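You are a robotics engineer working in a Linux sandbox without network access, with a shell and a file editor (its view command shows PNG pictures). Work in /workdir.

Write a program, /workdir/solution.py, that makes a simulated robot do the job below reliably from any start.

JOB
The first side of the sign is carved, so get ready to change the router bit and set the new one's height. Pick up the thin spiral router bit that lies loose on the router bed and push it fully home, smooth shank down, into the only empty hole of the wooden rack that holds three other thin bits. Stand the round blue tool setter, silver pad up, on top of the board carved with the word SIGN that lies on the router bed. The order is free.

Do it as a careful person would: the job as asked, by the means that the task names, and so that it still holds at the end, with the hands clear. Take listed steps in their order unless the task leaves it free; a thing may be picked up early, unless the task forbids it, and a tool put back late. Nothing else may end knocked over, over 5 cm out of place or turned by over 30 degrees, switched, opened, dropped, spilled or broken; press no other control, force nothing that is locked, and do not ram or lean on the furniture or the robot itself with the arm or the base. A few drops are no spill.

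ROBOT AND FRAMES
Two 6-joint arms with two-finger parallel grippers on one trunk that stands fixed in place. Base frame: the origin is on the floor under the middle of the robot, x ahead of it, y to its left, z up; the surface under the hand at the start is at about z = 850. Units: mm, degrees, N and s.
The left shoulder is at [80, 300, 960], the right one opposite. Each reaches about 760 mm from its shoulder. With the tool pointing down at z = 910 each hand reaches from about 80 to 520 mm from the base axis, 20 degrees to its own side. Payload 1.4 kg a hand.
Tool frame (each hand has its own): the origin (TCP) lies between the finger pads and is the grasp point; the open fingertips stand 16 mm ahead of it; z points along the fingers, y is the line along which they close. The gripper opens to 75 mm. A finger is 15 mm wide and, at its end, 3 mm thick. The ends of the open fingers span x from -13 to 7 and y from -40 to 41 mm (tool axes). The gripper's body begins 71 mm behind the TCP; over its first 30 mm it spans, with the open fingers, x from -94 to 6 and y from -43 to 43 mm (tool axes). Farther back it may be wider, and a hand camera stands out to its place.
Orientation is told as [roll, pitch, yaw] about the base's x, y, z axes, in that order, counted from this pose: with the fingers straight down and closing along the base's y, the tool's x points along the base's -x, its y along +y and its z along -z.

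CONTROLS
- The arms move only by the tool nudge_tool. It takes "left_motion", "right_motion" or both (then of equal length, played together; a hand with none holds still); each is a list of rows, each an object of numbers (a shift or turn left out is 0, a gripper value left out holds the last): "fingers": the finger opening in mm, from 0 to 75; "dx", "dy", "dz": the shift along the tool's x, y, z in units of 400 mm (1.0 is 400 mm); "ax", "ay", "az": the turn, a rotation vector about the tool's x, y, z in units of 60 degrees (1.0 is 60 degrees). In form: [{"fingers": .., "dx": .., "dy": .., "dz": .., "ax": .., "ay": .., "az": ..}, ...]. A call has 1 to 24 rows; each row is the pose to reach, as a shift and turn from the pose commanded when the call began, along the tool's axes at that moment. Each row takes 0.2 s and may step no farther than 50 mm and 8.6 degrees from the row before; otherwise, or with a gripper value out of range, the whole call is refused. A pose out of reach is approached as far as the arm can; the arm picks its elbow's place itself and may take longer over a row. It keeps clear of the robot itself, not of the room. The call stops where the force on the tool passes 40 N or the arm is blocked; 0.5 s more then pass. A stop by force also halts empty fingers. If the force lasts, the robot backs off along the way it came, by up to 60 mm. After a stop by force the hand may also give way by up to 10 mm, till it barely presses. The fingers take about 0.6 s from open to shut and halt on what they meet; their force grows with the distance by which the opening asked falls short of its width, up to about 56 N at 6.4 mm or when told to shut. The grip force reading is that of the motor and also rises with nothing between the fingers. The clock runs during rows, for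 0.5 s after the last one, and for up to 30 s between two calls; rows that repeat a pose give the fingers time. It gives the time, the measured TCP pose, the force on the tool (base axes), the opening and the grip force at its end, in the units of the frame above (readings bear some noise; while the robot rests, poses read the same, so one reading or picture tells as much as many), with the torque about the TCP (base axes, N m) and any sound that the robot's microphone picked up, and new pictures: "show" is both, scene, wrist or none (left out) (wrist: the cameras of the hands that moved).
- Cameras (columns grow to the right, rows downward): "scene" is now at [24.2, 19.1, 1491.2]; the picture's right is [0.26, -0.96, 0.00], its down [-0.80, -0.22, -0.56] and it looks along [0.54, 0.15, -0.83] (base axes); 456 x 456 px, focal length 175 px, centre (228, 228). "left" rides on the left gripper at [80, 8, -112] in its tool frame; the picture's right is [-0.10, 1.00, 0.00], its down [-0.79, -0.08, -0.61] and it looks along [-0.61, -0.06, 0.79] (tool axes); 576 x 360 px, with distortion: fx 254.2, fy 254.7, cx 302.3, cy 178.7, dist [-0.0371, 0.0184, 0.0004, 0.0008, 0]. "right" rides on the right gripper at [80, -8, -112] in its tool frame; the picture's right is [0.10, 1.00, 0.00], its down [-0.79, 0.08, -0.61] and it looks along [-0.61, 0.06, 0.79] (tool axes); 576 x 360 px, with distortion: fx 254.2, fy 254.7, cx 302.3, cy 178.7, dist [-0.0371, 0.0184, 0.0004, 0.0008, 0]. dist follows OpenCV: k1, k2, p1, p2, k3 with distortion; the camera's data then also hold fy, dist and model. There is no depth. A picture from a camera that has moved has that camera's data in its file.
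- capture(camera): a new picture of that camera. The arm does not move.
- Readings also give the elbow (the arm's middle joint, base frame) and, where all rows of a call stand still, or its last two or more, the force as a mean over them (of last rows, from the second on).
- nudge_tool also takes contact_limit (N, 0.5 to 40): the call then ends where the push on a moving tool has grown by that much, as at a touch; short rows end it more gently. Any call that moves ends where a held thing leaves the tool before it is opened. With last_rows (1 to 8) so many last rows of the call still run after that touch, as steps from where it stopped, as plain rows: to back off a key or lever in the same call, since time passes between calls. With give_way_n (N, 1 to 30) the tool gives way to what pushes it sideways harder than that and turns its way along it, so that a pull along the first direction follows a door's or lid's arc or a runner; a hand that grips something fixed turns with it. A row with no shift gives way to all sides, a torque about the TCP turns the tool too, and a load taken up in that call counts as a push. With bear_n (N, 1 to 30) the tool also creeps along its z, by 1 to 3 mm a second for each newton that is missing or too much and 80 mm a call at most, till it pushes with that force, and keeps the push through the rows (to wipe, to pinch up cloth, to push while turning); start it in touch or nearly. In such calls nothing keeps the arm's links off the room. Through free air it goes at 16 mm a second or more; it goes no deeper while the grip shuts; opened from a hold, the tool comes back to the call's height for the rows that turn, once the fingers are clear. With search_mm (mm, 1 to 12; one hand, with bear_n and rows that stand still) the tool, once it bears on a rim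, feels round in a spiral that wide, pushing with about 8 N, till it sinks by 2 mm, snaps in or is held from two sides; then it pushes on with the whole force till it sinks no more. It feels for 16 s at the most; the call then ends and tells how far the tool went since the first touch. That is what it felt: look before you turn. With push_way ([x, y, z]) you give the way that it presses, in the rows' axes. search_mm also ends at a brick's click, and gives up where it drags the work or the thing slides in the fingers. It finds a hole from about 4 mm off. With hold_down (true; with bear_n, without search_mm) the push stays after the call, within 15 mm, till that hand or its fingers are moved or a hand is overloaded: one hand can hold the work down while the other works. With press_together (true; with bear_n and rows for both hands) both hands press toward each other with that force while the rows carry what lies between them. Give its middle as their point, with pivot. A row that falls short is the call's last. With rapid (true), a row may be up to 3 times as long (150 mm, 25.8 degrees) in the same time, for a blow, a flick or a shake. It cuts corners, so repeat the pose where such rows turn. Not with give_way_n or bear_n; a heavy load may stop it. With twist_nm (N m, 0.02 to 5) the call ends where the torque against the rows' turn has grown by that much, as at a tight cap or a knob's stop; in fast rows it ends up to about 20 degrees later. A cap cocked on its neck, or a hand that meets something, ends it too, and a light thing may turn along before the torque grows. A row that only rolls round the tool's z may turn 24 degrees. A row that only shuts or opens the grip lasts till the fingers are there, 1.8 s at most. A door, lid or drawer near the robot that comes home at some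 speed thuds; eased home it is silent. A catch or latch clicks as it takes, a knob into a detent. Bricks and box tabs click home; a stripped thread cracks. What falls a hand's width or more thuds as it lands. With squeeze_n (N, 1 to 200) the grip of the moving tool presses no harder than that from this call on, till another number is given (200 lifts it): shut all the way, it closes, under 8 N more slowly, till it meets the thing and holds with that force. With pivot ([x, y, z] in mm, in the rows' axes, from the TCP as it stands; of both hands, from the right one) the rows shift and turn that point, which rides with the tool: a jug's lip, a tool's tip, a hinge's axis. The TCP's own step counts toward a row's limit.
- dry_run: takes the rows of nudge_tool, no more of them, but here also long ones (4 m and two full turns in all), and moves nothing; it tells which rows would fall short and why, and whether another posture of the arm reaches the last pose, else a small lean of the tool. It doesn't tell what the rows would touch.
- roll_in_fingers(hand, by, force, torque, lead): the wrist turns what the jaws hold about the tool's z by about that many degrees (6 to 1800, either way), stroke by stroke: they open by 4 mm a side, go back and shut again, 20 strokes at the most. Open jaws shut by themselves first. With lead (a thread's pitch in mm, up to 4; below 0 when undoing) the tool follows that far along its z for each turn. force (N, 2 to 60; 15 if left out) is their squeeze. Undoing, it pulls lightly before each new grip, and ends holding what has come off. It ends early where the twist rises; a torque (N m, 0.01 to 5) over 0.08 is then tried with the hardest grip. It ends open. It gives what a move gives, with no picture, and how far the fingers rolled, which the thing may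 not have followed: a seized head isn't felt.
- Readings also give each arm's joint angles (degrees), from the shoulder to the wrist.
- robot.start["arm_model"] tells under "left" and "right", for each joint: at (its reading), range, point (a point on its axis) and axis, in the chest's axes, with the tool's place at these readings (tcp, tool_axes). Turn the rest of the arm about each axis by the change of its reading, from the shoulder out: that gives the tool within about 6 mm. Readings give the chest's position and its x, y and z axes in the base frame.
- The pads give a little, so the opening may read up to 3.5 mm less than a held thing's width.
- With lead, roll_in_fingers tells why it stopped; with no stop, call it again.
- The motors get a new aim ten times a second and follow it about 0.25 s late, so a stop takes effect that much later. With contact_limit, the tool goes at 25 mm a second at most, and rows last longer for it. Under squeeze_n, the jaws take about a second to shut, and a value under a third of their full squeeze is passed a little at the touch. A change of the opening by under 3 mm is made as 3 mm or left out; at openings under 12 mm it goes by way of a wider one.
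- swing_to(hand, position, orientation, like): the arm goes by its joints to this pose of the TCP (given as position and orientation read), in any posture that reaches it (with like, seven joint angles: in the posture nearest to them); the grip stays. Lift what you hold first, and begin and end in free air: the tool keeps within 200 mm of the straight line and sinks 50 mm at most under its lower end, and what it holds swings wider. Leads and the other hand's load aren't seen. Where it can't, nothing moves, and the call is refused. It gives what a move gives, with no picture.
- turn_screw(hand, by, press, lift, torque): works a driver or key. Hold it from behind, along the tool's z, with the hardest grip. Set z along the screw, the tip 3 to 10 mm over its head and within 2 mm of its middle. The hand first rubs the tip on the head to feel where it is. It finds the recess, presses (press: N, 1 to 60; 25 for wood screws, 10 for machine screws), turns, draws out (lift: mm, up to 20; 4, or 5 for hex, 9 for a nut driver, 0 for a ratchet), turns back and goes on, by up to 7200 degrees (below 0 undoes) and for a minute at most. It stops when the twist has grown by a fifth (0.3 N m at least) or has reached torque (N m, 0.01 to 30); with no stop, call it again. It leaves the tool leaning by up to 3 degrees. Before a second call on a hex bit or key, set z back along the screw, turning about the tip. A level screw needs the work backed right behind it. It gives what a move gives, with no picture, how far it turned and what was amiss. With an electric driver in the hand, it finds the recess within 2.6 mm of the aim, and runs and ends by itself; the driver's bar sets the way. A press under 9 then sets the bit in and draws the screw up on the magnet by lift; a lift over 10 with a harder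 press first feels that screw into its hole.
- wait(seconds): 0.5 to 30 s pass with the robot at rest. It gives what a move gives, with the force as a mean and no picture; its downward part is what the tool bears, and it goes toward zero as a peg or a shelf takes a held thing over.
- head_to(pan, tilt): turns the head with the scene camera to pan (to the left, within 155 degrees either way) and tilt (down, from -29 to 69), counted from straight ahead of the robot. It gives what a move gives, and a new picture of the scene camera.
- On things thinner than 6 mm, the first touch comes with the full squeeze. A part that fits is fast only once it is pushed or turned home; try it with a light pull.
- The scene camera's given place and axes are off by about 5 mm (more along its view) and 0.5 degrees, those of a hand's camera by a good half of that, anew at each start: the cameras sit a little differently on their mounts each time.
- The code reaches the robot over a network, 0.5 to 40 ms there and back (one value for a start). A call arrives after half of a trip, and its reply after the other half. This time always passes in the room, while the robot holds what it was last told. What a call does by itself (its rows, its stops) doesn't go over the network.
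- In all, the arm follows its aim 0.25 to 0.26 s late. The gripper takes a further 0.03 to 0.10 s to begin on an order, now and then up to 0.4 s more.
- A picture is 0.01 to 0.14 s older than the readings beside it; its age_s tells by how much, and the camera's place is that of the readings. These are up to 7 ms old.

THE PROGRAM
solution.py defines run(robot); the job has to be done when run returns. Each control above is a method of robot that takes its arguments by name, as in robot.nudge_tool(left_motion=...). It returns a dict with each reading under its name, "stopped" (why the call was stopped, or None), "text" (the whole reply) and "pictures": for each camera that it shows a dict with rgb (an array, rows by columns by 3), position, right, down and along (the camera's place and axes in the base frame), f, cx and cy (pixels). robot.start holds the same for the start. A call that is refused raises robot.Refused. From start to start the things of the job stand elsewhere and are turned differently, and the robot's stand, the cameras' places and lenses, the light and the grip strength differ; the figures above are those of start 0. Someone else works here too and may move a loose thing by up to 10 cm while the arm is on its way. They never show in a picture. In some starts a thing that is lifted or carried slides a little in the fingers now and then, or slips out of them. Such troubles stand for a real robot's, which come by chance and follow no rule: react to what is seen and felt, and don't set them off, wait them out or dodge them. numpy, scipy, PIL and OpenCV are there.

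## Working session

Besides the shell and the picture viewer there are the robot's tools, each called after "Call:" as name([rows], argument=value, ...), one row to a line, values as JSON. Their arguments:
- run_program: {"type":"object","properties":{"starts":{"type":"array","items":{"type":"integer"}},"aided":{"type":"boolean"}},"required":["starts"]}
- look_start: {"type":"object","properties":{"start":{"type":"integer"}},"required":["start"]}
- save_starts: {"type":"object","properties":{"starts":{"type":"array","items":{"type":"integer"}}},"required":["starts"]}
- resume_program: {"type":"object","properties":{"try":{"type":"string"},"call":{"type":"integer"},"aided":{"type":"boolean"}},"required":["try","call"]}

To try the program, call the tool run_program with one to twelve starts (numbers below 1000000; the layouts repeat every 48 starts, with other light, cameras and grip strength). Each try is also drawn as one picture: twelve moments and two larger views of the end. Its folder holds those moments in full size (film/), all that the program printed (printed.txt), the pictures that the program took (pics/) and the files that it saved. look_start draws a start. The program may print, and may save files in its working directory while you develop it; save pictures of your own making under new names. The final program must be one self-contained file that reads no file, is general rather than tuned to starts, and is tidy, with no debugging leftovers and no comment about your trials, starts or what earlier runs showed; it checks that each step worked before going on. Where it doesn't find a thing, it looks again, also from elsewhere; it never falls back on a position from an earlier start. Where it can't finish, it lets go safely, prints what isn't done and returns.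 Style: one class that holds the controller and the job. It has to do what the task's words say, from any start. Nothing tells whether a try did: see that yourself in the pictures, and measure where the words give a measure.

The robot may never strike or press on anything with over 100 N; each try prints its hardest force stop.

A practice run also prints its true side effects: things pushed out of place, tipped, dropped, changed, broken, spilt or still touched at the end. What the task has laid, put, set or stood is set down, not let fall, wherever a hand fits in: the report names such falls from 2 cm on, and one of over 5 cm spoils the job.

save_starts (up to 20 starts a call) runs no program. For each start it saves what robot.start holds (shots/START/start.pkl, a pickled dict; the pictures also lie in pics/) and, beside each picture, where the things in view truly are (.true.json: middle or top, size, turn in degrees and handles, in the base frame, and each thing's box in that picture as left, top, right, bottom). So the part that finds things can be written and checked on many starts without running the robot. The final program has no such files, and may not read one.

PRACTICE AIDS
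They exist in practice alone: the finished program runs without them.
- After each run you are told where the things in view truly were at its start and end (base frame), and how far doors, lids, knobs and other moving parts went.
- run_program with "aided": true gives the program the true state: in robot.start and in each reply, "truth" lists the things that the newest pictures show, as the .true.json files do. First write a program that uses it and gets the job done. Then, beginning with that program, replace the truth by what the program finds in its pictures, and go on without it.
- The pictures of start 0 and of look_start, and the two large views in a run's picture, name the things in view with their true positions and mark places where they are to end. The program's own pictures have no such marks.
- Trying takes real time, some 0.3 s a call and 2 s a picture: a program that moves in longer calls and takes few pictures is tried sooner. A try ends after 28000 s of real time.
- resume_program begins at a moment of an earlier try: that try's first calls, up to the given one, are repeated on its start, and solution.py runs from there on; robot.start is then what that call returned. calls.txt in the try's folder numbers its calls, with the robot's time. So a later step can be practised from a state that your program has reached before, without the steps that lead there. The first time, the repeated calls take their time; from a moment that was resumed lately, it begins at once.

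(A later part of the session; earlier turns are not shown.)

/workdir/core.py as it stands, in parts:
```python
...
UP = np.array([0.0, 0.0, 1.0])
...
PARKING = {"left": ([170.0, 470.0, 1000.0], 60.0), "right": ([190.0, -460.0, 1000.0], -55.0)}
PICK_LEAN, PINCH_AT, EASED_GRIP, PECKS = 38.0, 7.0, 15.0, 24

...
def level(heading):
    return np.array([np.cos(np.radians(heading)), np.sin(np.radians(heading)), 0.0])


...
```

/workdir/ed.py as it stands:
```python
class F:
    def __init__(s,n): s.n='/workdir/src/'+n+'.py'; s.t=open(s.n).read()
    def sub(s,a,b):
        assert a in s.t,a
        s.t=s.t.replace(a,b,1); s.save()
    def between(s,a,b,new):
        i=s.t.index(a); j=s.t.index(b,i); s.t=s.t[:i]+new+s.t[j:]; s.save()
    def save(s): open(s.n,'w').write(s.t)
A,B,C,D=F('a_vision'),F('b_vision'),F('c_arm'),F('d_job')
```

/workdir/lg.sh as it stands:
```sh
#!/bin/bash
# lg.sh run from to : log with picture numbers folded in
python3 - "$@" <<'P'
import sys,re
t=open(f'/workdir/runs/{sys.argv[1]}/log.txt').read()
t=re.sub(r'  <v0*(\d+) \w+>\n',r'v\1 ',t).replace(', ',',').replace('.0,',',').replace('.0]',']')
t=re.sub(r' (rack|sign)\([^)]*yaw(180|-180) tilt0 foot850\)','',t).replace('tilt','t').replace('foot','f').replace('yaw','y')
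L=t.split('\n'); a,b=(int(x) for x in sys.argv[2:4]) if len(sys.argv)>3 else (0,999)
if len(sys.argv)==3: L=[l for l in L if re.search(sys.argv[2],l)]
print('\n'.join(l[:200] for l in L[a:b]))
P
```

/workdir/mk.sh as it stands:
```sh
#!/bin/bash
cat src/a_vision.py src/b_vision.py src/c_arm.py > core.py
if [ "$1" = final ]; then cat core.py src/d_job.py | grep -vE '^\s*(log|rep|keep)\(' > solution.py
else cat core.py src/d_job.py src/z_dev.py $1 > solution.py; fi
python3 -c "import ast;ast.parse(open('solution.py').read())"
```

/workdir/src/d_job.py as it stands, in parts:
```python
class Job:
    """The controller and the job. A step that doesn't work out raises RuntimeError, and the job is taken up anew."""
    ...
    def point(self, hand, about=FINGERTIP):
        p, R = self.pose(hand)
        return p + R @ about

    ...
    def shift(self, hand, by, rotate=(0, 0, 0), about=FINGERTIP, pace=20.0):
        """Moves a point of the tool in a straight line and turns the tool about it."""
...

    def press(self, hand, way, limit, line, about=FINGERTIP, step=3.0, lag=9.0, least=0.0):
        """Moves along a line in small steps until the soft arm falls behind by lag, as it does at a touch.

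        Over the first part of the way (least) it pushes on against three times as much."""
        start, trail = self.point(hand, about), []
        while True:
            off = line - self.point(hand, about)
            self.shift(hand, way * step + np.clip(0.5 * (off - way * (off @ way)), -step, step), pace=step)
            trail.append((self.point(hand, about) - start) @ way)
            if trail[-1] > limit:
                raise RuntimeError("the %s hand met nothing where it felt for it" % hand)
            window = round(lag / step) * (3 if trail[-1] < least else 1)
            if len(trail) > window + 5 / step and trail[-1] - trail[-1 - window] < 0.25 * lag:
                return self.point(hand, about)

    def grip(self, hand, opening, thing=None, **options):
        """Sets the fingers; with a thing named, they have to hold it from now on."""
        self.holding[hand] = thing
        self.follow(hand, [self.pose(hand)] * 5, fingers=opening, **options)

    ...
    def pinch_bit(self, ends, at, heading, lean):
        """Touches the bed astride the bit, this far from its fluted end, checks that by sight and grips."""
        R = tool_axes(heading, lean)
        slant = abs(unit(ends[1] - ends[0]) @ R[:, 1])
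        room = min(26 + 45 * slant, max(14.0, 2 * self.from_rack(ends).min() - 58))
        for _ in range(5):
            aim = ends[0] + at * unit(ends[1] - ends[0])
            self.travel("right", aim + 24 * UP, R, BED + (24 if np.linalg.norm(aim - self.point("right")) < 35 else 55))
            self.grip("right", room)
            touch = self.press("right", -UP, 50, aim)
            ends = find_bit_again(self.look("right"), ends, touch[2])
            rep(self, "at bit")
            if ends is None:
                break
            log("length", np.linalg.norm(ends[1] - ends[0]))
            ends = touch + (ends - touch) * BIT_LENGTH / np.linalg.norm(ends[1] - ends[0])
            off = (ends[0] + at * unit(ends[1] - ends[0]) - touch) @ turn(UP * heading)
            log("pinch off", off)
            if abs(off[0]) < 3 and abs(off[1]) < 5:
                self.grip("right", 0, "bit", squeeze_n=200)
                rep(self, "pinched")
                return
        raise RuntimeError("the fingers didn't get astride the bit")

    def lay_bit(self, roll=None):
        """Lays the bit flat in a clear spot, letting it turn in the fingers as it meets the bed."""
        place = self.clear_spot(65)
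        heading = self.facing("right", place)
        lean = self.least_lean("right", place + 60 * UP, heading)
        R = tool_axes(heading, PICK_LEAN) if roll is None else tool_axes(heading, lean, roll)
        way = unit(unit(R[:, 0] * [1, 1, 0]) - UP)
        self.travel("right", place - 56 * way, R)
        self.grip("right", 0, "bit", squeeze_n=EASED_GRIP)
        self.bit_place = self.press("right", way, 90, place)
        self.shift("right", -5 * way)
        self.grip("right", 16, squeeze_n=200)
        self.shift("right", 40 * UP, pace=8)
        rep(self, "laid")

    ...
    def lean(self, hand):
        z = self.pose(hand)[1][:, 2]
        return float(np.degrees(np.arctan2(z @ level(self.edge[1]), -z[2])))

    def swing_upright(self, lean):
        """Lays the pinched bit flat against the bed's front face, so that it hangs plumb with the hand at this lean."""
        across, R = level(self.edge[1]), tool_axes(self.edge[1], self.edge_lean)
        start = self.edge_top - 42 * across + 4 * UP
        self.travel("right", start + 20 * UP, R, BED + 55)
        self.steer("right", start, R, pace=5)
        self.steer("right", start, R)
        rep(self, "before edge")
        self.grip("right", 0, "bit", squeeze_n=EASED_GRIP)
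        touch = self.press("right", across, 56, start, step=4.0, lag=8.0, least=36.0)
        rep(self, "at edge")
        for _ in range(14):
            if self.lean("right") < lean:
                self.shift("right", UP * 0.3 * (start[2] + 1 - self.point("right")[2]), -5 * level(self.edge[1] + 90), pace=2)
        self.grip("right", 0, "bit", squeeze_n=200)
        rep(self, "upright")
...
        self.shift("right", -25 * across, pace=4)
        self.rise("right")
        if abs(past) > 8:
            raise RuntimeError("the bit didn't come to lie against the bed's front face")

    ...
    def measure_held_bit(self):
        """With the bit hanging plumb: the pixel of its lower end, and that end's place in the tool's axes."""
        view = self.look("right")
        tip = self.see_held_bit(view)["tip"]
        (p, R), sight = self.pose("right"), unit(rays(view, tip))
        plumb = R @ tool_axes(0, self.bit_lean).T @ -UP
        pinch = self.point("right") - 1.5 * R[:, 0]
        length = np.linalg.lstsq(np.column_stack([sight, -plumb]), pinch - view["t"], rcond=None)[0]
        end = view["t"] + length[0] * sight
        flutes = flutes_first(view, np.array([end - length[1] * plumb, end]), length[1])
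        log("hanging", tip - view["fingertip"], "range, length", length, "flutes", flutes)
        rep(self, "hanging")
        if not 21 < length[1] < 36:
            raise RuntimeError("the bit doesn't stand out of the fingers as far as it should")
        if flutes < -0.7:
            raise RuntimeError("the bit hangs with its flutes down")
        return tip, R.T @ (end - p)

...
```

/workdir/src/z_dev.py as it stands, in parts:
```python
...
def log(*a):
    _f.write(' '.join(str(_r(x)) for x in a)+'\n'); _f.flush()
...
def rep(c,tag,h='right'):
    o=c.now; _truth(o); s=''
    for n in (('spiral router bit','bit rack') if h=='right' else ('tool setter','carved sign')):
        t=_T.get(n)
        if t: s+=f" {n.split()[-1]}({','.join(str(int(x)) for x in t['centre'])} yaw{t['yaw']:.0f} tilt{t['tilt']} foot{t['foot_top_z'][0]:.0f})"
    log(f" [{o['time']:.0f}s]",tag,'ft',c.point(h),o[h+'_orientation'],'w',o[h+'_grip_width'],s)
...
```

```bash
cd /workdir && ./lg.sh 023_start0 | tail -8; ls runs/023_start0 | grep -v pkl; grep -ril "pressed home" runs --include=*.txt | head; tail -3 runs/023_start0/calls.txt
```

```text
 [336s] upright ft [372.4,-221.2,850.7] [-0.5,-26.1,1] w 1.5  bit(368,-219,837 y157 t178 f818)
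lean 26.104 past 1.662 touch -0.216
v27 hanging [3,-48] range,length [173.6,38.8] flutes 3.708
 [339s] hanging ft [360.6,-221.1,936.6] [-0.4,-29.1,0.7] w 1.5  bit(357,-219,924 y157 t177 f904)
TROUBLE the bit doesn't stand out of the fingers as far as it should
 [339s] trouble ft [360.6,-221.1,936.6] [-0.4,-29.1,0.7] w 1.5  bit(357,-219,924 y157 t177 f904)
 [355s] laid ft [460.7,-214.1,914] [0,-37.7,12.9] w 15.8  bit(446,-215,851 y102 t90 f849)

calls.txt
film
film.png
log.txt
pics
printed.txt
solution.py
338 355.8 s nudge_tool
339 359.4 s nudge_tool
340 360.1 s nudge_tool
```

View /workdir/runs/023_start0/film.png

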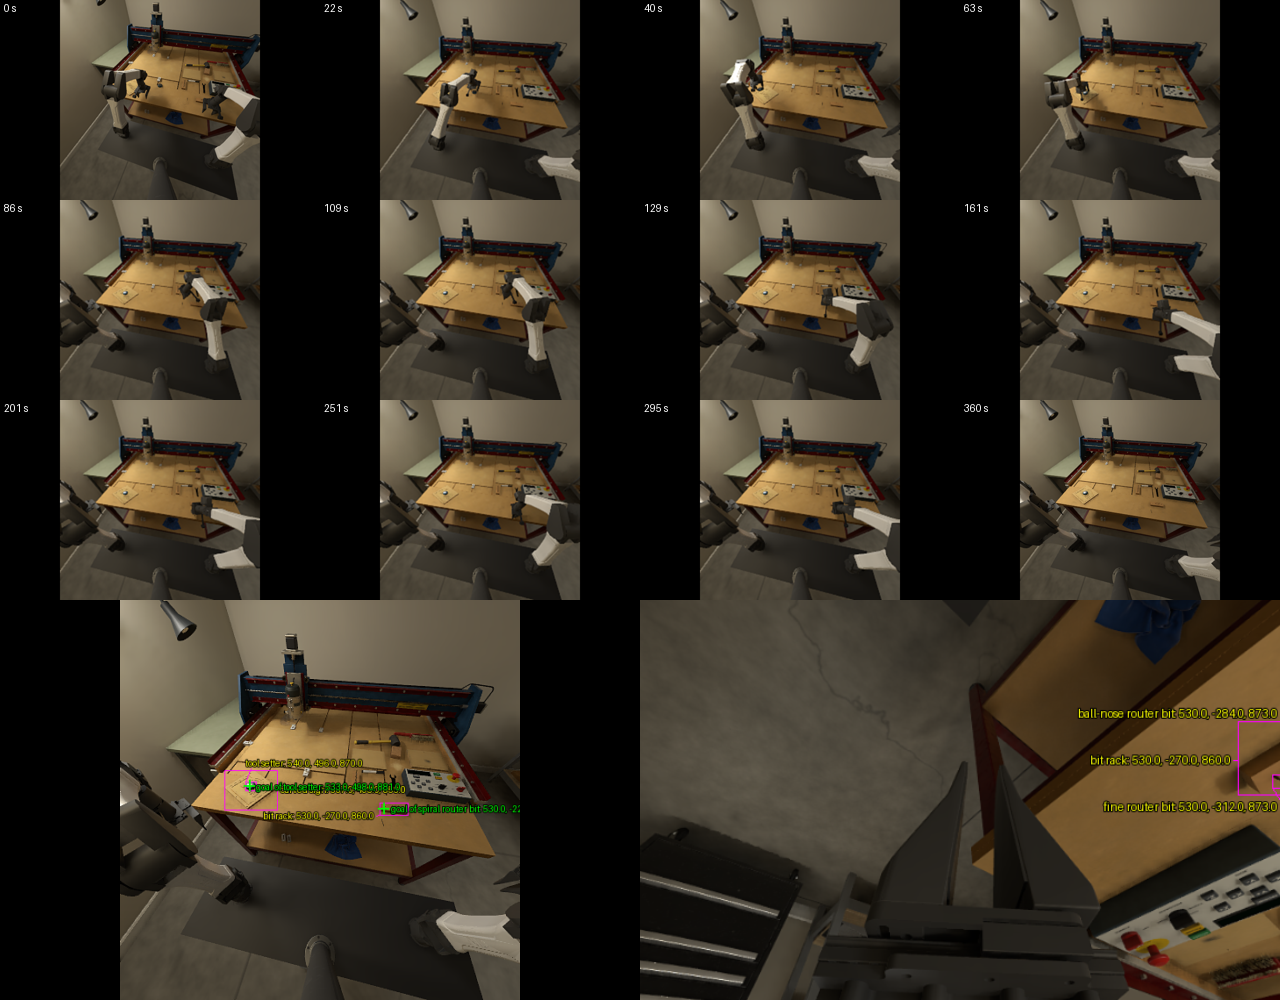

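```bash
cd /workdir && python3 - <<'E'
from ed import *
A.sub('38.0, 7.0, 15.0, 24','38.0, 10.0, 15.0, 24')
D.sub('lag=9.0, least=0.0):','lag=9.0, least=0.0, slack=5.0):')
D.sub('''        Over the first part of the way (least) it pushes on against three times as much."""
        start, trail = self.point(hand, about), []''','''        Over the first part of the way (least) it pushes on against three times as much. slack is the first part of
        the command, which the joints' friction may swallow."""
        start, trail = self.point(hand, about), [0.0]''')
D.sub('window + 5 / step','window + slack / step')
D.sub('self.press("right", way, 90, place)','self.press("right", way, 90, place, least=46.0)')
D.between('        touch = self.press("right", across, 56','        self.grip("right", 0, "bit", squeeze_n=200)','''        past = lambda: (self.point("right") - self.edge_top) @ across
        keep_height = lambda: UP * 0.3 * (start[2] - self.point("right")[2])
        for _ in range(20):
            if past() < -12:
                self.shift("right", 4 * across + keep_height(), pace=2)
                rep(self, " push")
        for _ in range(14):
            if self.lean("right") < lean and past() < 2:
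                self.shift("right", keep_height(), -5 * level(self.edge[1] + 90), pace=2)
                rep(self, " pitch")
        self.press("right", across, 2 - past(), start, step=2.0, lag=8.0, least=-5 - past(), slack=0.0)
''')
D.sub('''        self.bit_lean, past = self.lean("right"), (self.point("right") - self.edge_top) @ across
        log("lean", self.bit_lean, "past", past, "touch", (touch - self.edge_top) @ across)
''','''        self.bit_lean, flat = self.lean("right"), past() > -7
        log("lean", self.bit_lean, "past", past())
''')
D.sub('if abs(past) > 8:','if not flat:')
D.sub('21 < length[1] < 36','20 < length[1] < 38')
E
./mk.sh; grep -n "" runs/023_start3/calls.txt | sed -n '1,2p'; cat > src/only_bit.py <<'E'
Job.stand_setter=lambda self,attempt:None
E
./mk.sh src/only_bit.py
```

```text
1:1 1.4 s nudge_tool
2:2 4.1 s nudge_tool
```

Call:
run_program(starts=[3,0], aided=true)

```text
start 3: the program ran to its end; ended at 332 s after 322 calls; force stops 0; side effects: bit on the floor; picture: runs/024_start3/film.png
truly, at the start (base frame, mm): spiral router bit middle [419.0, -180.0, 852.0], turned 90.0 degrees; front bit rack hole top [430.0, -278.0, 854.0], turned 180.0 degrees; tool setter middle [409.0, 127.0, 858.0], turned 33.0 degrees; carved sign middle [485.0, 397.0, 856.0], turned 77.0 degrees; engraving router bit middle [430.0, -306.0, 873.0], turned 180.0 degrees; bit rack middle [430.0, -320.0, 860.0], turned 180.0 degrees; ball-nose router bit middle [430.0, -334.0, 873.0], turned 180.0 degrees; tool setter pad middle [409.0, 127.0, 868.0], slid to -0.0 (shut 0.0, open 3.0); forward jog key middle [570.0, -453.0, 903.0], slid to -0.0 (shut 0.0, open 3.0); collet spanner middle [623.0, -348.0, 852.0], turned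 0.0 degrees; locating pin middle [560.0, -125.0, 876.0], turned -90.0 degrees; hold-down clamp middle [611.0, 171.0, 860.0], turned 91.0 degrees; locating pin middle [590.0, -125.0, 876.0], turned -90.0 degrees; down jog key middle [566.0, -508.0, 903.0], slid to -0.0 (shut 0.0, open 3.0); right jog key middle [595.0, -480.0, 903.0], slid to -0.0 (shut 0.0, open 3.0); back jog key middle [620.0, -453.0, 903.0], slid to -0.0 (shut 0.0, open 3.0)
truly, at the end (base frame, mm): front bit rack hole top [430.0, -278.0, 854.0], turned 180.0 degrees; tool setter middle [409.0, 127.0, 858.0], turned 33.0 degrees; carved sign middle [485.0, 397.0, 856.0], turned 77.0 degrees; fine router bit middle [430.0, -362.0, 873.0], turned 180.0 degrees; ball-nose router bit middle [430.0, -334.0, 873.0], turned 180.0 degrees; bit rack middle [430.0, -320.0, 860.0], turned 180.0 degrees; engraving router bit middle [430.0, -306.0, 873.0], turned 180.0 degrees; down jog key middle [566.0, -508.0, 903.0], slid to -0.0 (shut 0.0, open 3.0); forward jog key middle [570.0, -453.0, 903.0], slid to -0.0 (shut 0.0, open 3.0); program dial middle [585.0, -565.0, 909.0], turned to 180.0 degrees (shut 0.0, open 180.0); right jog key middle [595.0, -480.0, 903.0], slid to -0.0 (shut 0.0, open 3.0); left jog key middle [595.0, -426.0, 903.0], slid to -0.0 (shut 0.0, open 3.0); tool setter pad middle [409.0, 127.0, 868.0], slid to -0.0 (shut 0.0, open 3.0); back jog key middle [620.0, -453.0, 903.0], slid to -0.0 (shut 0.0, open 3.0); power switch middle [585.0, -655.0, 909.0], turned to 0.0 degrees (shut 0.0, open 90.0); up jog key middle [622.0, -508.0, 903.0], slid to -0.0 (shut 0.0, open 3.0)
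truly, parts that move: tool setter pad slides from 0 (shut) to 3 (open) mm: -0 at the start, -0 to -0 on the way, -0 at the end; forward jog key slides from 0 (shut) to 3 (open) mm: -0 at the start, -0 to -0 on the way, -0 at the end; down jog key slides from 0 (shut) to 3 (open) mm: -0 at the start, -0 to -0 on the way, -0 at the end; right jog key slides from 0 (shut) to 3 (open) mm: -0 at the start, -0 to -0 on the way, -0 at the end; back jog key slides from 0 (shut) to 3 (open) mm: -0 at the start, -0 to -0 on the way, -0 at the end; program dial turns from 0 (shut) to 180 (open) degrees: 180 at the start, 180 to 180 on the way, 180 at the end; up jog key slides from 0 (shut) to 3 (open) mm: -0 at the start, -0 to -0 on the way, -0 at the end; power switch turns from 0 (shut) to 90 (open) degrees: 0 at the start, 0 to 0 on the way, 0 at the end
Not done: the spiral bit is not home in the rack (the right arm stopped: stopped in row 2 (right hand): the held thing left the tool; the commanded pose is now the measured one).

start 0: the program ran to its end; ended at 348 s after 331 calls; force stops 0; side effects: bit was not pressed home; picture: runs/024_start0/film.png
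truly, at the start (base frame, mm): front bit rack hole top [530.0, -228.0, 854.0], turned 180.0 degrees; tool setter middle [623.0, 185.0, 858.0], turned 68.0 degrees; carved sign middle [537.0, 498.0, 856.0], turned -120.0 degrees; ball-nose router bit middle [530.0, -284.0, 873.0], turned 180.0 degrees; bit rack middle [530.0, -270.0, 860.0], turned 180.0 degrees; engraving router bit middle [530.0, -256.0, 873.0], turned 180.0 degrees; down jog key middle [666.0, -458.0, 903.0], slid to -0.0 (shut 0.0, open 3.0); hold-down clamp middle [711.0, 221.0, 860.0], turned 91.0 degrees; collet spanner middle [723.0, -298.0, 852.0], turned 0.0 degrees; locating pin middle [660.0, -75.0, 876.0], turned -90.0 degrees; program dial middle [685.0, -515.0, 909.0], turned to 180.0 degrees (shut 0.0, open 180.0); locating pin middle [690.0, -75.0, 876.0], turned -90.0 degrees; pin block middle [705.0, -75.0, 860.0], turned -90.0 degrees; locating pin middle [720.0, -75.0, 876.0], turned -90.0 degrees; marker pen middle [794.0, -178.0, 859.0], turned -84.0 degrees; locating pin middle [750.0, -75.0, 876.0], turned -90.0 degrees
truly, at the end (base frame, mm): front bit rack hole top [530.0, -228.0, 854.0], turned 180.0 degrees; tool setter middle [623.0, 185.0, 858.0], turned 68.0 degrees; carved sign middle [537.0, 498.0, 856.0], turned -120.0 degrees; fine router bit middle [530.0, -312.0, 873.0], turned 180.0 degrees; ball-nose router bit middle [530.0, -284.0, 873.0], turned 180.0 degrees; bit rack middle [530.0, -270.0, 860.0], turned 180.0 degrees
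truly, parts that move: down jog key slides from 0 (shut) to 3 (open) mm: -0 at the start, -0 to -0 on the way, -0 at the end; program dial turns from 0 (shut) to 180 (open) degrees: 180 at the start, 180 to 180 on the way, 180 at the end; power switch turns from 0 (shut) to 90 (open) degrees: 0 at the start, 0 to 0 on the way, 0 at the end; forward jog key slides from 0 (shut) to 3 (open) mm: -0 at the start, -0 to -0 on the way, -0 at the end; left jog key slides from 0 (shut) to 3 (open) mm: -0 at the start, -0 to -0 on the way, -0 at the end; right jog key slides from 0 (shut) to 3 (open) mm: -0 at the start, -0 to -0 on the way, -0 at the end; back jog key slides from 0 (shut) to 3 (open) mm: -0 at the start, -0 to -0 on the way, -0 at the end; home key slides from 0 (shut) to 3 (open) mm: -0 at the start, -0 to -0 on the way, -0 at the end
Not done: the spiral bit is not home in the rack (the right hand met nothing where it felt for it).
```

```bash
cd /workdir && cat src/d_job.py
```

```text
class Job:
    """The controller and the job. A step that doesn't work out raises RuntimeError, and the job is taken up anew."""

    def __init__(self, robot):
        self.robot, self.now = robot, robot.start
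        self.arms = {hand: arm_model(robot.start, hand) for hand in PARKING}
        self.holding, self.tip_pixels = dict.fromkeys(PARKING), {hand: [] for hand in PARKING}
        self.edge = self.edge_top = self.edge_lean = None
        self.sign = self.setter_place = self.setter_lean = None
        self.rack = self.slot = self.bit_place = self.bit_lean = None

    # Moving

    def pose(self, hand):
        R = Rotation.from_euler("xyz", self.now[hand + "_orientation"], degrees=True).as_matrix() @ TOOL_DOWN
        return np.array(self.now[hand + "_position"], float), R

    def point(self, hand, about=FINGERTIP):
        p, R = self.pose(hand)
        return p + R @ about

    def width(self, hand):
        return self.now[hand + "_grip_width"]

    def holds(self, hand):
        """Whether the opening is that of the thing which the hand has taken."""
        low, high = {"setter": (40.0, 60.0), "bit": (0.6, 4.5), None: (1.0, 0.0)}[self.holding[hand]]
        return low < self.width(hand) < high

    def follow(self, hand, poses, fingers=None, **options):
        """Takes the tool through poses that lie a row apart."""
        p0, R0 = self.pose(hand)
        for first in range(0, len(poses), 24):
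            rows = []
            for p, R in poses[first:first + 24]:
                values = np.r_[R0.T @ (p - p0) / 400, turn_of(R0.T @ R) / 60]
                rows.append(dict(zip(("dx", "dy", "dz", "ax", "ay", "az"), map(float, values))))
                if fingers is not None:
                    rows[-1]["fingers"] = float(fingers)
            self.now = self.robot.nudge_tool(**{hand + "_motion": rows}, **options)
            if self.now["stopped"]:
                raise RuntimeError("the %s arm stopped: %s" % (hand, self.now["stopped"]))
            if self.holding[hand] and not self.holds(hand):
                raise RuntimeError("the %s is not in the fingers" % self.holding[hand])
            p0, R0 = p, R

    def shift(self, hand, by, rotate=(0, 0, 0), about=FINGERTIP, pace=20.0):
        """Moves a point of the tool in a straight line and turns the tool about it."""
        p, R = self.pose(hand)
        by, rotate = np.array(by, float), np.array(rotate, float)
        count = int(max(1, np.ceil(np.linalg.norm(by) / pace), np.ceil(np.linalg.norm(rotate) / min(6, pace))))
        poses = []
        for part in np.arange(1, count + 1) / count:
            axes = turn(rotate * part) @ R
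            poses.append((p + R @ about + by * part - axes @ about, axes))
        self.follow(hand, poses)

    def steer(self, hand, place, R, about=FINGERTIP, pace=20.0):
        self.shift(hand, place - self.point(hand, about), turn_of(R @ self.pose(hand)[1].T), about, pace)

    def reach(self, hand, place, R):
        """Joint angles that bring the fingertip to this place, or None."""
        return inverse(self.arms[hand], place - R @ FINGERTIP, R)

    def above(self, hand, place, R, height):
        """The place at this height from which the fingertip comes down: straight over it, else back along the tool."""
        rise = max(0.0, height - place[2])
        return place + UP * rise if self.reach(hand, place + UP * rise, R) is not None else place + R[:, 2] * rise / R[2, 2]

    def rise(self, hand, height=CLEAR_HEIGHT):
        here, R = self.point(hand), self.pose(hand)[1]
        if here[2] < height - 12:
            self.shift(hand, self.above(hand, here, R, height + 6) - here)

    def travel(self, hand, place, R, height=CLEAR_HEIGHT):
        """Rises to this height, goes by the joints without dipping under it, and comes down to the place."""
        self.rise(hand, height)
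        arm, goal = self.arms[hand], self.reach(hand, self.above(hand, place, R, height), R)
        if goal is None:
            raise RuntimeError("a place is out of the %s hand's reach" % hand)
        joints = np.array(self.now[hand + "_joint angles"], float)[JOINTS]
        (p0, R0), (model_p, model_R) = self.pose(hand), forward(arm, joints)[:2]
        floor, way = min(height, self.point(hand)[2]), []
        for part in np.linspace(0, 1, 121):
            p, axes = forward(arm, joints + (goal - joints) * part)[:2]
            p, axes = p + (p0 - model_p) * (1 - part), turn(turn_of(R0 @ model_R.T) * (1 - part)) @ axes
            way.append((p + UP * max(0.0, floor - (p + axes @ FINGERTIP)[2]), axes))
        poses, last = [], way[0]
        for here, ahead in zip(way[1:], way[2:] + [None]):
            if ahead is None or np.linalg.norm(ahead[0] - last[0]) > 30 or np.linalg.norm(turn_of(ahead[1] @ last[1].T)) > 7.5:
                poses.append(here)
                last = here
        self.follow(hand, poses)
        self.steer(hand, place, R)

    def press(self, hand, way, limit, line, about=FINGERTIP, step=3.0, lag=9.0, least=0.0, slack=5.0):
        """Moves along a line in small steps until the soft arm falls behind by lag, as it does at a touch.

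        Over the first part of the way (least) it pushes on against three times as much. slack is the first part of
        the command, which the joints' friction may swallow."""
        start, trail = self.point(hand, about), [0.0]
        while True:
            off = line - self.point(hand, about)
            self.shift(hand, way * step + np.clip(0.5 * (off - way * (off @ way)), -step, step), pace=step)
            trail.append((self.point(hand, about) - start) @ way)
            if trail[-1] > limit:
                raise RuntimeError("the %s hand met nothing where it felt for it" % hand)
            window = round(lag / step) * (3 if trail[-1] < least else 1)
            if len(trail) > window + slack / step and trail[-1] - trail[-1 - window] < 0.25 * lag:
                return self.point(hand, about)

    def grip(self, hand, opening, thing=None, **options):
        """Sets the fingers; with a thing named, they have to hold it from now on."""
        self.holding[hand] = thing
        self.follow(hand, [self.pose(hand)] * 5, fingers=opening, **options)

    def facing(self, hand, place):
        return heading_of(place - self.arms[hand]["point"][1])

    def least_lean(self, hand, place, heading, low=0):
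        """The smallest lean of the tool with which the fingertip gets to this place."""
        for lean in range(low, 48, 2):
            if self.reach(hand, place, tool_axes(heading, lean)) is not None:
                return lean
        raise RuntimeError("a place is out of the %s hand's reach" % hand)

    def park(self, hand):
        place, heading = PARKING[hand]
        if np.linalg.norm(self.point(hand) - place) > 40:
            self.travel(hand, np.array(place), tool_axes(heading, 0))

    # Looking

    def look(self, hand):
        """A view from the hand, its camera placed so that the fingertip shows where the readings put it."""
        view = make_view(self.robot.capture(camera=hand)["pictures"][hand])
        fingertip, pixels = self.point(hand), self.tip_pixels[hand]
        if self.width(hand) < 0.6:
            score, pixel = find_fingertip(view, project(view, fingertip))
            pixels += [pixel] * bool(score > 0.92)
        if pixels:
            usual = sorted(pixels, key=lambda pixel: pixel[1])[len(pixels) // 2]
            view["t"] = fingertip - unit(rays(view, usual)) * np.linalg.norm(fingertip - view["t"])
        view["fingertip"] = project(view, fingertip)
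        view["hidden"] = hand_mask(view["hue"].shape, view["fingertip"], 0.1 if hand == "right" else -0.1, self.width(hand))
        keep(self, hand, view)
        return view

    def look_at(self, hand, place, gap, aside=0.0, height=CLEAR_HEIGHT):
        """A view with the fingers pointing at the place from this far, as steeply as the arm can."""
        heading = self.facing(hand, place) + aside
        for lean in range(0, 60, 3):
            R = tool_axes(heading, lean)
            if self.reach(hand, place - gap * R[:, 2], R) is not None:
                self.travel(hand, place - gap * R[:, 2], R, height)
                return self.look(hand)
        raise RuntimeError("a place is out of the %s hand's sight" % hand)

    def on_bed(self, place, margin=0.0):
        return (place - self.edge[0]) @ level(self.edge[1]) > margin

    def overview(self, attempt=0):
        """With both hands out of the way: a view of the whole bed from the head, in which its front edge shows."""
        for hand in PARKING:
            self.park(hand)
        for pan in np.roll([10, 30, -15], -attempt):
            self.now = self.robot.head_to(pan=float(pan), tilt=52.0)
            view = make_view(self.now["pictures"]["scene"])
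            keep(self, "scene", view)
            self.edge = find_front_edge(view, BED, np.array([400.0, -100.0]), 220) or self.edge
            if self.edge:
                return view
        raise RuntimeError("the bed's front edge is not to be seen")

    def boards(self, view, size, tint, hand):
        """The boards of this kind on the bed and within the hand's reach, in a view of the whole bed."""
        found = find_boards(view, size, tint, self.arms[hand]["point"][1], 700)
        return [board for board in found if self.on_bed(board[1])]

    # The tool setter

    def see_sign(self):
        """Takes the sign's pose from a view of the left hand; gives that view and the turn that levels it."""
        for _ in range(3):
            expected = self.sign["middle"]
            view = self.look_at("left", expected - 35 * level(self.facing("left", expected)), 135, height=BED + 55)
            if self.holding["left"]:
                hide(view, view["fingertip"], view["fingertip"], 54)
            sign = next((as_board(*board[1:]) for board in find_boards(view, SIGN, 1, expected, 140, seen=0.35)), None)
            for _ in range(2):
                sign = sign and fit_board(view, SIGN, sign["middle"], sign["axes"])
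            log("sign seen", sign and (sign["middle"], sign["tint"], np.degrees(sign["axes"][:2, 2])), "from", expected)
            if sign is None or sign["tint"] < 0.02:
                break
            self.sign = dict(sign, middle=self.point("left") + levelling(sign) @ (sign["middle"] - self.point("left")))
            if np.linalg.norm(self.sign["middle"] - expected) < 45:
                return view, sign
        raise RuntimeError("the hand doesn't see the sign")

    def setter_is_on_sign(self):
        """Whether the setter is seen in the sign's middle, where the letters bear it level."""
        view, sign = self.see_sign()
        foot = find_setter(view)
        if foot is None:
            return False
        eye, off = (view["t"] - sign["middle"]) @ sign["axes"], (foot - sign["middle"]) @ sign["axes"]
        off = eye + (off - eye) * eye[2] / (eye[2] - off[2])
        log("setter off the middle", off)
        rep(self, "checked", "left")
        return bool(abs(off[0]) < 25 and abs(off[1]) < 14)

    def take_setter(self, foot):
        """Comes down round the setter until the fingers touch, centres them by sight and grips it by its rim."""
        sure = False
        for _ in range(6):
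            heading = self.facing("left", foot)
            R = tool_axes(heading, self.least_lean("left", foot, heading, self.setter_lean))
            back = level(heading) * np.interp(self.setter_lean, [0, 15, 40], [6.5, 6.0, 2.0])
            self.travel("left", foot - back + 38 * UP, R, foot[2] + 38)
            seen = find_setter(self.look("left"))
            log("over setter", seen, "from", foot)
            if seen is None:
                break
            if np.linalg.norm(seen - foot) > 12:
                foot, sure = seen, False
                continue
            touch = self.press("left", -UP, 60, (foot if sure else seen) - back)
            foot, sure = find_setter(self.look("left")), True
            log("at setter", foot, "touch", touch)
            rep(self, "touch", "left")
            if foot is None:
                break
            off = (foot - back - touch) @ turn(UP * heading)
            if abs(off[0]) < 4.5 and abs(off[1]) < 7 and off[2] > -11:
                self.setter_place = np.r_[foot[:2], touch[2]]
                self.grip("left", 0, "setter", squeeze_n=200)
                return
        raise RuntimeError("the fingers didn't get round the setter")

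    def set_setter_down(self, place):
        """Lowers the setter till it stands, the hand leaning as it did when it took it, and lets go."""
        heading, over = self.facing("left", place), place + 35 * UP
        self.travel("left", over, tool_axes(heading, self.least_lean("left", over, heading, self.setter_lean)), BED + 55)
        self.press("left", -UP, 70, place - 4 * level(heading))
        log("aim", place - 4 * level(heading))
        rep(self, "set down", "left")
        self.shift("left", 5 * UP)
        self.grip("left", 75)
        self.shift("left", 50 * UP, pace=10)

    def stand_setter(self, attempt):
        view = self.overview(attempt)
        signs = self.boards(view, SIGN, 1, "left")
        spots = [spot for spot in find_blue_spots(view, np.array([520.0, 180.0]), 420) if self.on_bed(spot)]
        log("signs", signs[:2], "spots", spots[:3])
        if not signs:
            raise RuntimeError("the sign is not to be seen")
        self.sign = as_board(*signs[0][1:])
        self.grip("left", 75)
        for spot in spots[:3]:
            view = self.look_at("left", spot, 130, [0, 15, -15][attempt % 3])
            foot = find_setter(view)
            log("setter seen", foot, "from", spot)
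            if foot is not None and self.on_bed(foot, -25):
                break
        else:
            raise RuntimeError("the setter is not to be seen")
        if np.linalg.norm(foot - self.sign["middle"]) < 50 and self.setter_is_on_sign():
            return
        places = [np.r_[place[:2], BED + 45] for place in (foot, self.sign["middle"])]
        self.setter_lean = max(self.least_lean("left", p + 15 * level(self.facing("left", p)), self.facing("left", p)) for p in places)
        log("lean", self.setter_lean)
        self.take_setter(foot)
        rep(self, "gripped", "left")
        self.see_sign()
        self.set_setter_down(self.sign["middle"])
        if not self.setter_is_on_sign():
            raise RuntimeError("the setter is not seen standing in the middle of the sign")

    # Finding and taking the bit

    def hole(self):
        return self.rack["middle"] + SLOTS[self.slot] * self.rack["axes"][:, 0]

    def see_rack(self, view, near):
        """Takes the pose of a rack with three bits, or four once it is known, from a view of the right hand."""
        for _, middle, yaw in find_boards(view, RACK, -1, near, 130)[:2]:
            axes = turn(UP * yaw)
            if self.rack and axes[:, 0] @ self.rack["axes"][:, 0] < 0:
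< truncated lines 293-392 >
...rn (level(heading) @ level(self.facing("right", place)) > -0.2
                and (camera[2] > BED + 60 or self.from_rack([camera])[0] > 55)
                and all(self.reach("right", place + UP * z, R) is not None for z in (0, 30)))

    def pinch_bit(self, ends, at, heading, lean):
        """Touches the bed astride the bit, this far from its fluted end, checks that by sight and grips."""
        R = tool_axes(heading, lean)
        slant = abs(unit(ends[1] - ends[0]) @ R[:, 1])
        room = min(26 + 45 * slant, max(14.0, 2 * self.from_rack(ends).min() - 58))
        for _ in range(5):
            aim = ends[0] + at * unit(ends[1] - ends[0])
            self.travel("right", aim + 24 * UP, R, BED + (24 if np.linalg.norm(aim - self.point("right")) < 35 else 55))
            self.grip("right", room)
            touch = self.press("right", -UP, 50, aim)
            ends = find_bit_again(self.look("right"), ends, touch[2])
            rep(self, "at bit")
            if ends is None:
                break
            log("length", np.linalg.norm(ends[1] - ends[0]))
            ends = touch + (ends - touch) * BIT_LENGTH / np.linalg.norm(ends[1] - ends[0])
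            off = (ends[0] + at * unit(ends[1] - ends[0]) - touch) @ turn(UP * heading)
            log("pinch off", off)
            if abs(off[0]) < 3 and abs(off[1]) < 5:
                self.grip("right", 0, "bit", squeeze_n=200)
                rep(self, "pinched")
                return
        raise RuntimeError("the fingers didn't get astride the bit")

    def lay_bit(self, roll=None):
        """Lays the bit flat in a clear spot, letting it turn in the fingers as it meets the bed."""
        place = self.clear_spot(65)
        heading = self.facing("right", place)
        lean = self.least_lean("right", place + 60 * UP, heading)
        R = tool_axes(heading, PICK_LEAN) if roll is None else tool_axes(heading, lean, roll)
        way = unit(unit(R[:, 0] * [1, 1, 0]) - UP)
        self.travel("right", place - 56 * way, R)
        self.grip("right", 0, "bit", squeeze_n=EASED_GRIP)
        self.bit_place = self.press("right", way, 90, place, least=46.0)
        self.shift("right", -5 * way)
        self.grip("right", 16, squeeze_n=200)
        self.shift("right", 40 * UP, pace=8)
        rep(self, "laid")

    def take_bit(self, ends):
        """Pinches the bit by its flutes with the shank ahead and gives True, or else lays it so that this can be done."""
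        axis = heading_of(ends[1] - ends[0])
        for lean, off in product((PICK_LEAN, PICK_LEAN + 5), (0, 12, -12, 24, -24)):
            if self.can_pinch(ends[0], axis + off, lean):
                self.pinch_bit(ends, PINCH_AT, axis + off, lean)
                return True
        grasps = sorted(product(range(0, 44, 6), range(-45, 46, 15), (0, 180)), key=lambda g: g[0] + 1.5 * abs(g[1]) + g[2] / 20)
        for lean, off, flip in grasps:
            if self.can_pinch(ends.mean(0), axis + off + flip, lean):
                self.pinch_bit(ends, BIT_LENGTH / 2, axis + off + flip, lean)
                self.lay_bit(-100.0 if flip else 0.0)
                return False
        raise RuntimeError("the bit lies where the hand can't take it")

    # Racking the bit

    def lean(self, hand):
        z = self.pose(hand)[1][:, 2]
        return float(np.degrees(np.arctan2(z @ level(self.edge[1]), -z[2])))

    def swing_upright(self, lean):
        """Lays the pinched bit flat against the bed's front face, so that it hangs plumb with the hand at this lean."""
        across, R = level(self.edge[1]), tool_axes(self.edge[1], self.edge_lean)
        start = self.edge_top - 42 * across + 4 * UP
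        self.travel("right", start + 20 * UP, R, BED + 55)
        self.steer("right", start, R, pace=5)
        self.steer("right", start, R)
        rep(self, "before edge")
        self.grip("right", 0, "bit", squeeze_n=EASED_GRIP)
        past = lambda: (self.point("right") - self.edge_top) @ across
        keep_height = lambda: UP * 0.3 * (start[2] - self.point("right")[2])
        for _ in range(20):
            if past() < -12:
                self.shift("right", 4 * across + keep_height(), pace=2)
                rep(self, " push")
        for _ in range(14):
            if self.lean("right") < lean and past() < 2:
                self.shift("right", keep_height(), -5 * level(self.edge[1] + 90), pace=2)
                rep(self, " pitch")
        self.press("right", across, 2 - past(), start, step=2.0, lag=8.0, least=-5 - past(), slack=0.0)
        self.grip("right", 0, "bit", squeeze_n=200)
        rep(self, "upright")
        self.bit_lean, flat = self.lean("right"), past() > -7
        log("lean", self.bit_lean, "past", past())
        self.shift("right", -25 * across, pace=4)
        self.rise("right")
        if not flat:
            raise RuntimeError("the bit didn't come to lie against the bed's front face")

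    def see_held_bit(self, view, tip=None, hole=None):
        """Finds the hanging bit's lower end, afresh or near the pixel where it was, with the hole before it."""
        root = view["fingertip"]
        if tip is None:
            ends = trace_rod(view, root, root + [7, -70], 6, 0.15)
            tip = None if ends is None or np.linalg.norm(ends[0] - root) > 12 else ends[1]
        bit = None if tip is None else fit_tip(view, tip, root, hole)
        if bit is None or bit["bit_dark"] < 0.25:
            raise RuntimeError("the bit is not seen hanging from the fingers")
        return bit

    def refit_rack(self, view, tip):
        filled = [i != self.slot for i in range(len(SLOTS))]
        rack = fit_board(hide(view, tip, view["fingertip"], 7), RACK, self.rack["middle"], self.rack["axes"], SLOTS, filled)
        if rack is None or rack["tint"] > -0.02 or rack["stems"][filled].min() < 0.2:
            raise RuntimeError("the rack is not seen under the bit")
        self.rack = rack

    def measure_held_bit(self):
        """With the bit hanging plumb: the pixel of its lower end, and that end's place in the tool's axes."""
        view = self.look("right")
        tip = self.see_held_bit(view)["tip"]
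        (p, R), sight = self.pose("right"), unit(rays(view, tip))
        plumb = R @ tool_axes(0, self.bit_lean).T @ -UP
        pinch = self.point("right") - 1.5 * R[:, 0]
        length = np.linalg.lstsq(np.column_stack([sight, -plumb]), pinch - view["t"], rcond=None)[0]
        end = view["t"] + length[0] * sight
        flutes = flutes_first(view, np.array([end - length[1] * plumb, end]), length[1])
        log("hanging", tip - view["fingertip"], "range, length", length, "flutes", flutes)
        rep(self, "hanging")
        if not 20 < length[1] < 38:
            raise RuntimeError("the bit doesn't stand out of the fingers as far as it should")
        if flutes < -0.7:
            raise RuntimeError("the bit hangs with its flutes down")
        return tip, R.T @ (end - p)

    def bring_bit_over_hole(self, tip, about):
        """Carries the hanging bit over the hole and squares it to the rack; gives the tool's axes for that."""
        for _ in range(3):
            expected, heading = self.hole(), self.facing("right", self.hole())
            R = tool_axes(heading, self.bit_lean)
            self.travel("right", expected + 62 * UP - 15 * level(heading), R)
            view = self.look("right")
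            if not self.see_rack(hide(view, tip, view["fingertip"], 7), self.rack["middle"]):
                raise RuntimeError("the rack is not seen under the bit")
            if np.linalg.norm(self.hole() - expected) < 30:
                break
        bit = self.see_held_bit(view, tip)
        log("over rack", bit["tip"] - view["fingertip"], bit["bit_dark"])
        if np.linalg.norm(bit["tip"] - tip) > 3:
            raise RuntimeError("the bit has slid in the fingers")
        for height in (20, 14):
            self.steer("right", self.hole() + height * UP, R, about, pace=8)
            view = self.look("right")
            self.refit_rack(view, bit["tip"])
            across = unit(np.cross(rays(view, bit["tip"]), rays(view, bit["tip"] + 40 * bit["way"])))
            side, axes = self.pose("right")[1][:, 1], self.pose("right")[1]
            tilt = np.degrees(self.rack["axes"][:, 2] @ across) * np.sign(across @ side)
            R = turn(level(heading) * np.clip(tilt, -8, 8)) @ turn(side * (turn_of(R @ axes.T) @ side)) @ axes
            log("tilt", tilt, "up", self.rack["axes"][:, 2])
            rep(self, "square")
        return R

    def approach(self, place, R, about):
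        """Brings the bit's end down to a place a little over the rack, in steps that the joints' friction lets through."""
        self.steer("right", np.r_[place[:2], max(place[2] + 8, self.point("right", about)[2])], R, about, pace=6)
        for _ in range(14):
            off = place - self.point("right", about)
            if off[2] > -1:
                break
            self.shift("right", np.r_[0.7 * off[:2], max(0.8 * off[2], -3.0)], pace=1.5)

    def peck(self, goal, about):
        """Lowers the bit's end onto the goal until it rests or has sunk past it; gives the place that it got to."""
        still = 0
        for _ in range(30):
            before = self.point("right", about)
            off = goal - before
            self.shift("right", np.r_[np.clip(0.7 * off[:2], -0.8, 0.8) * (off[2] < -0.4), -1.2], pace=0.6)
            here = self.point("right", about)
            still = still + 1 if before[2] - here[2] < 0.35 else 0
            if here[2] < goal[2] - 4 or still >= (3 if off[2] > -1.5 else 7):
                break
        return here

    def find_hole(self, tip, about, R):
        """Pecks at the hole, aiming by sight each time, until the bit sinks in; gives the mouth of the hole."""
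        mouth = self.hole()
        beside = mouth + 8 * self.rack["axes"][:, 0] * np.sign(SLOTS[self.slot])
        self.steer("right", beside + 12 * UP, R, about, pace=5)
        tops = [self.press("right", -UP, 26, beside, about, step=1.5, lag=6.0)[2]]
        log("top", tops, "seen", mouth[2])
        for count in range(PECKS):
            self.shift("right", 24 * UP, pace=8)
            top = np.median(tops[-5:])
            self.approach(np.r_[mouth[:2], top + 4.5], R, about)
            view, here = self.look("right"), self.point("right", about)
            self.refit_rack(view, tip)
            modelled = project(view, self.hole())
            bit = self.see_held_bit(view, tip, modelled)
            tip, seen = bit["tip"], bit["hole_dark"] > 0.5 and np.linalg.norm(bit["hole"] - modelled) < 1.5
            upright = levelling(self.rack)
            to_tip, to_hole = (upright @ unit(rays(view, pixel)) for pixel in (tip, bit["hole"] if seen else modelled))
            to_tip *= np.linalg.norm(here - view["t"])
            mouth = here + to_hole * (to_tip[2] - here[2] + top) / to_hole[2] - to_tip
            if np.linalg.norm((mouth - here)[:2]) > 2.5:
                log("peck", count, "far", mouth - here)
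                continue
            end = self.peck(mouth, about)
            log("peck", count, "tip", tip - view["fingertip"], "hole-model", bit["hole"] - modelled, seen, "aim", mouth - here, "end", end - mouth)
            rep(self, "  ")
            if end[2] < top - 3:
                return mouth
            tops.append(end[2] + 0.1)
        raise RuntimeError("the bit didn't find the hole")

    def standing_height(self, view):
        """How far the bit in the hole that was empty stands out of the rack, or None if there is none."""
        heights = np.arange(0, BIT_LENGTH + 1)
        line = project(view, self.hole() + np.outer(heights, self.rack["axes"][:, 2]))
        ends = trace_rod(view, line[0], line[-1], 3, 0.12) if self.rack["stems"][self.slot] > 0.25 else None
        return None if ends is None else heights[np.argmin(np.linalg.norm(line - ends[1], axis=1))]

    def rack_bit(self, attempt):
        self.grip("right", 0)
        view = self.locate_rack(attempt)
        if self.rack["stems"][self.slot] < 0.25:
            ends = self.locate_bit(view)
            if self.edge_top is None:
                self.feel_edge()
                ends = self.locate_bit(self.look_at("right", self.bit_place, 90))
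            for _ in range(3):
                if self.take_bit(ends):
                    break
                self.grip("right", 0)
                ends = self.locate_bit(self.look_at("right", self.bit_place, 90))
            else:
                raise RuntimeError("the bit can't be laid the right way round")
            hole = self.hole()
            self.swing_upright(max(23, self.least_lean("right", hole + 60 * UP, self.facing("right", hole))))
            tip, about = self.measure_held_bit()
            R = self.bring_bit_over_hole(tip, about)
            mouth = self.find_hole(tip, about, R)
            depth = mouth[2] - self.press("right", -UP, 22, mouth, about, step=2.0, lag=16.0)[2]
            log("depth", depth, self.now["right_wrist_force"])
            rep(self, "home")
            self.shift("right", 12 * UP, pace=4)
            self.grip("right", 20)
            rep(self, "released")
            self.shift("right", 45 * UP, pace=8)
            view = self.locate_rack(attempt)
        height = self.standing_height(view)
        log("height", height)
        rep(self, "end")
        if height is None or abs(height - BIT_OUT) > 4:
            raise RuntimeError("the bit is not seen fully home in the rack")

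    # The whole job

    def let_go(self, hand):
        """Sets down what the hand still holds and lifts the hand clear."""
        if not self.holds(hand):
            if self.holding[hand] == "bit":
                self.bit_place = np.r_[self.point(hand)[:2], BED]
            self.holding[hand] = None
        elif self.holding[hand] == "setter":
            self.set_setter_down(self.setter_place)
        else:
            self.lay_bit()
        self.rise(hand)

    def persist(self, step, hand, attempts):
        """Tries a step until it works; gives what went wrong last if it never does."""
        trouble = None
        for attempt in range(attempts):
            try:
                self.let_go(hand)
                step(attempt)
                return None
            except (RuntimeError, self.robot.Refused) as error:
                trouble = str(error)
                log("TROUBLE", trouble)
                rep(self, "trouble", hand)
        return trouble

    def run(self):
        trouble = self.persist(self.stand_setter, "left", 6)
        if trouble:
            print("Not done: the tool setter does not stand on the sign (%s)." % trouble)
        trouble = self.persist(self.rack_bit, "right", 3)
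        if trouble:
            print("Not done: the spiral bit is not home in the rack (%s)." % trouble)
        for hand in PARKING:
            self.persist(lambda attempt: self.park(hand), hand, 3)


def run(robot):
    Job(robot).run()
```

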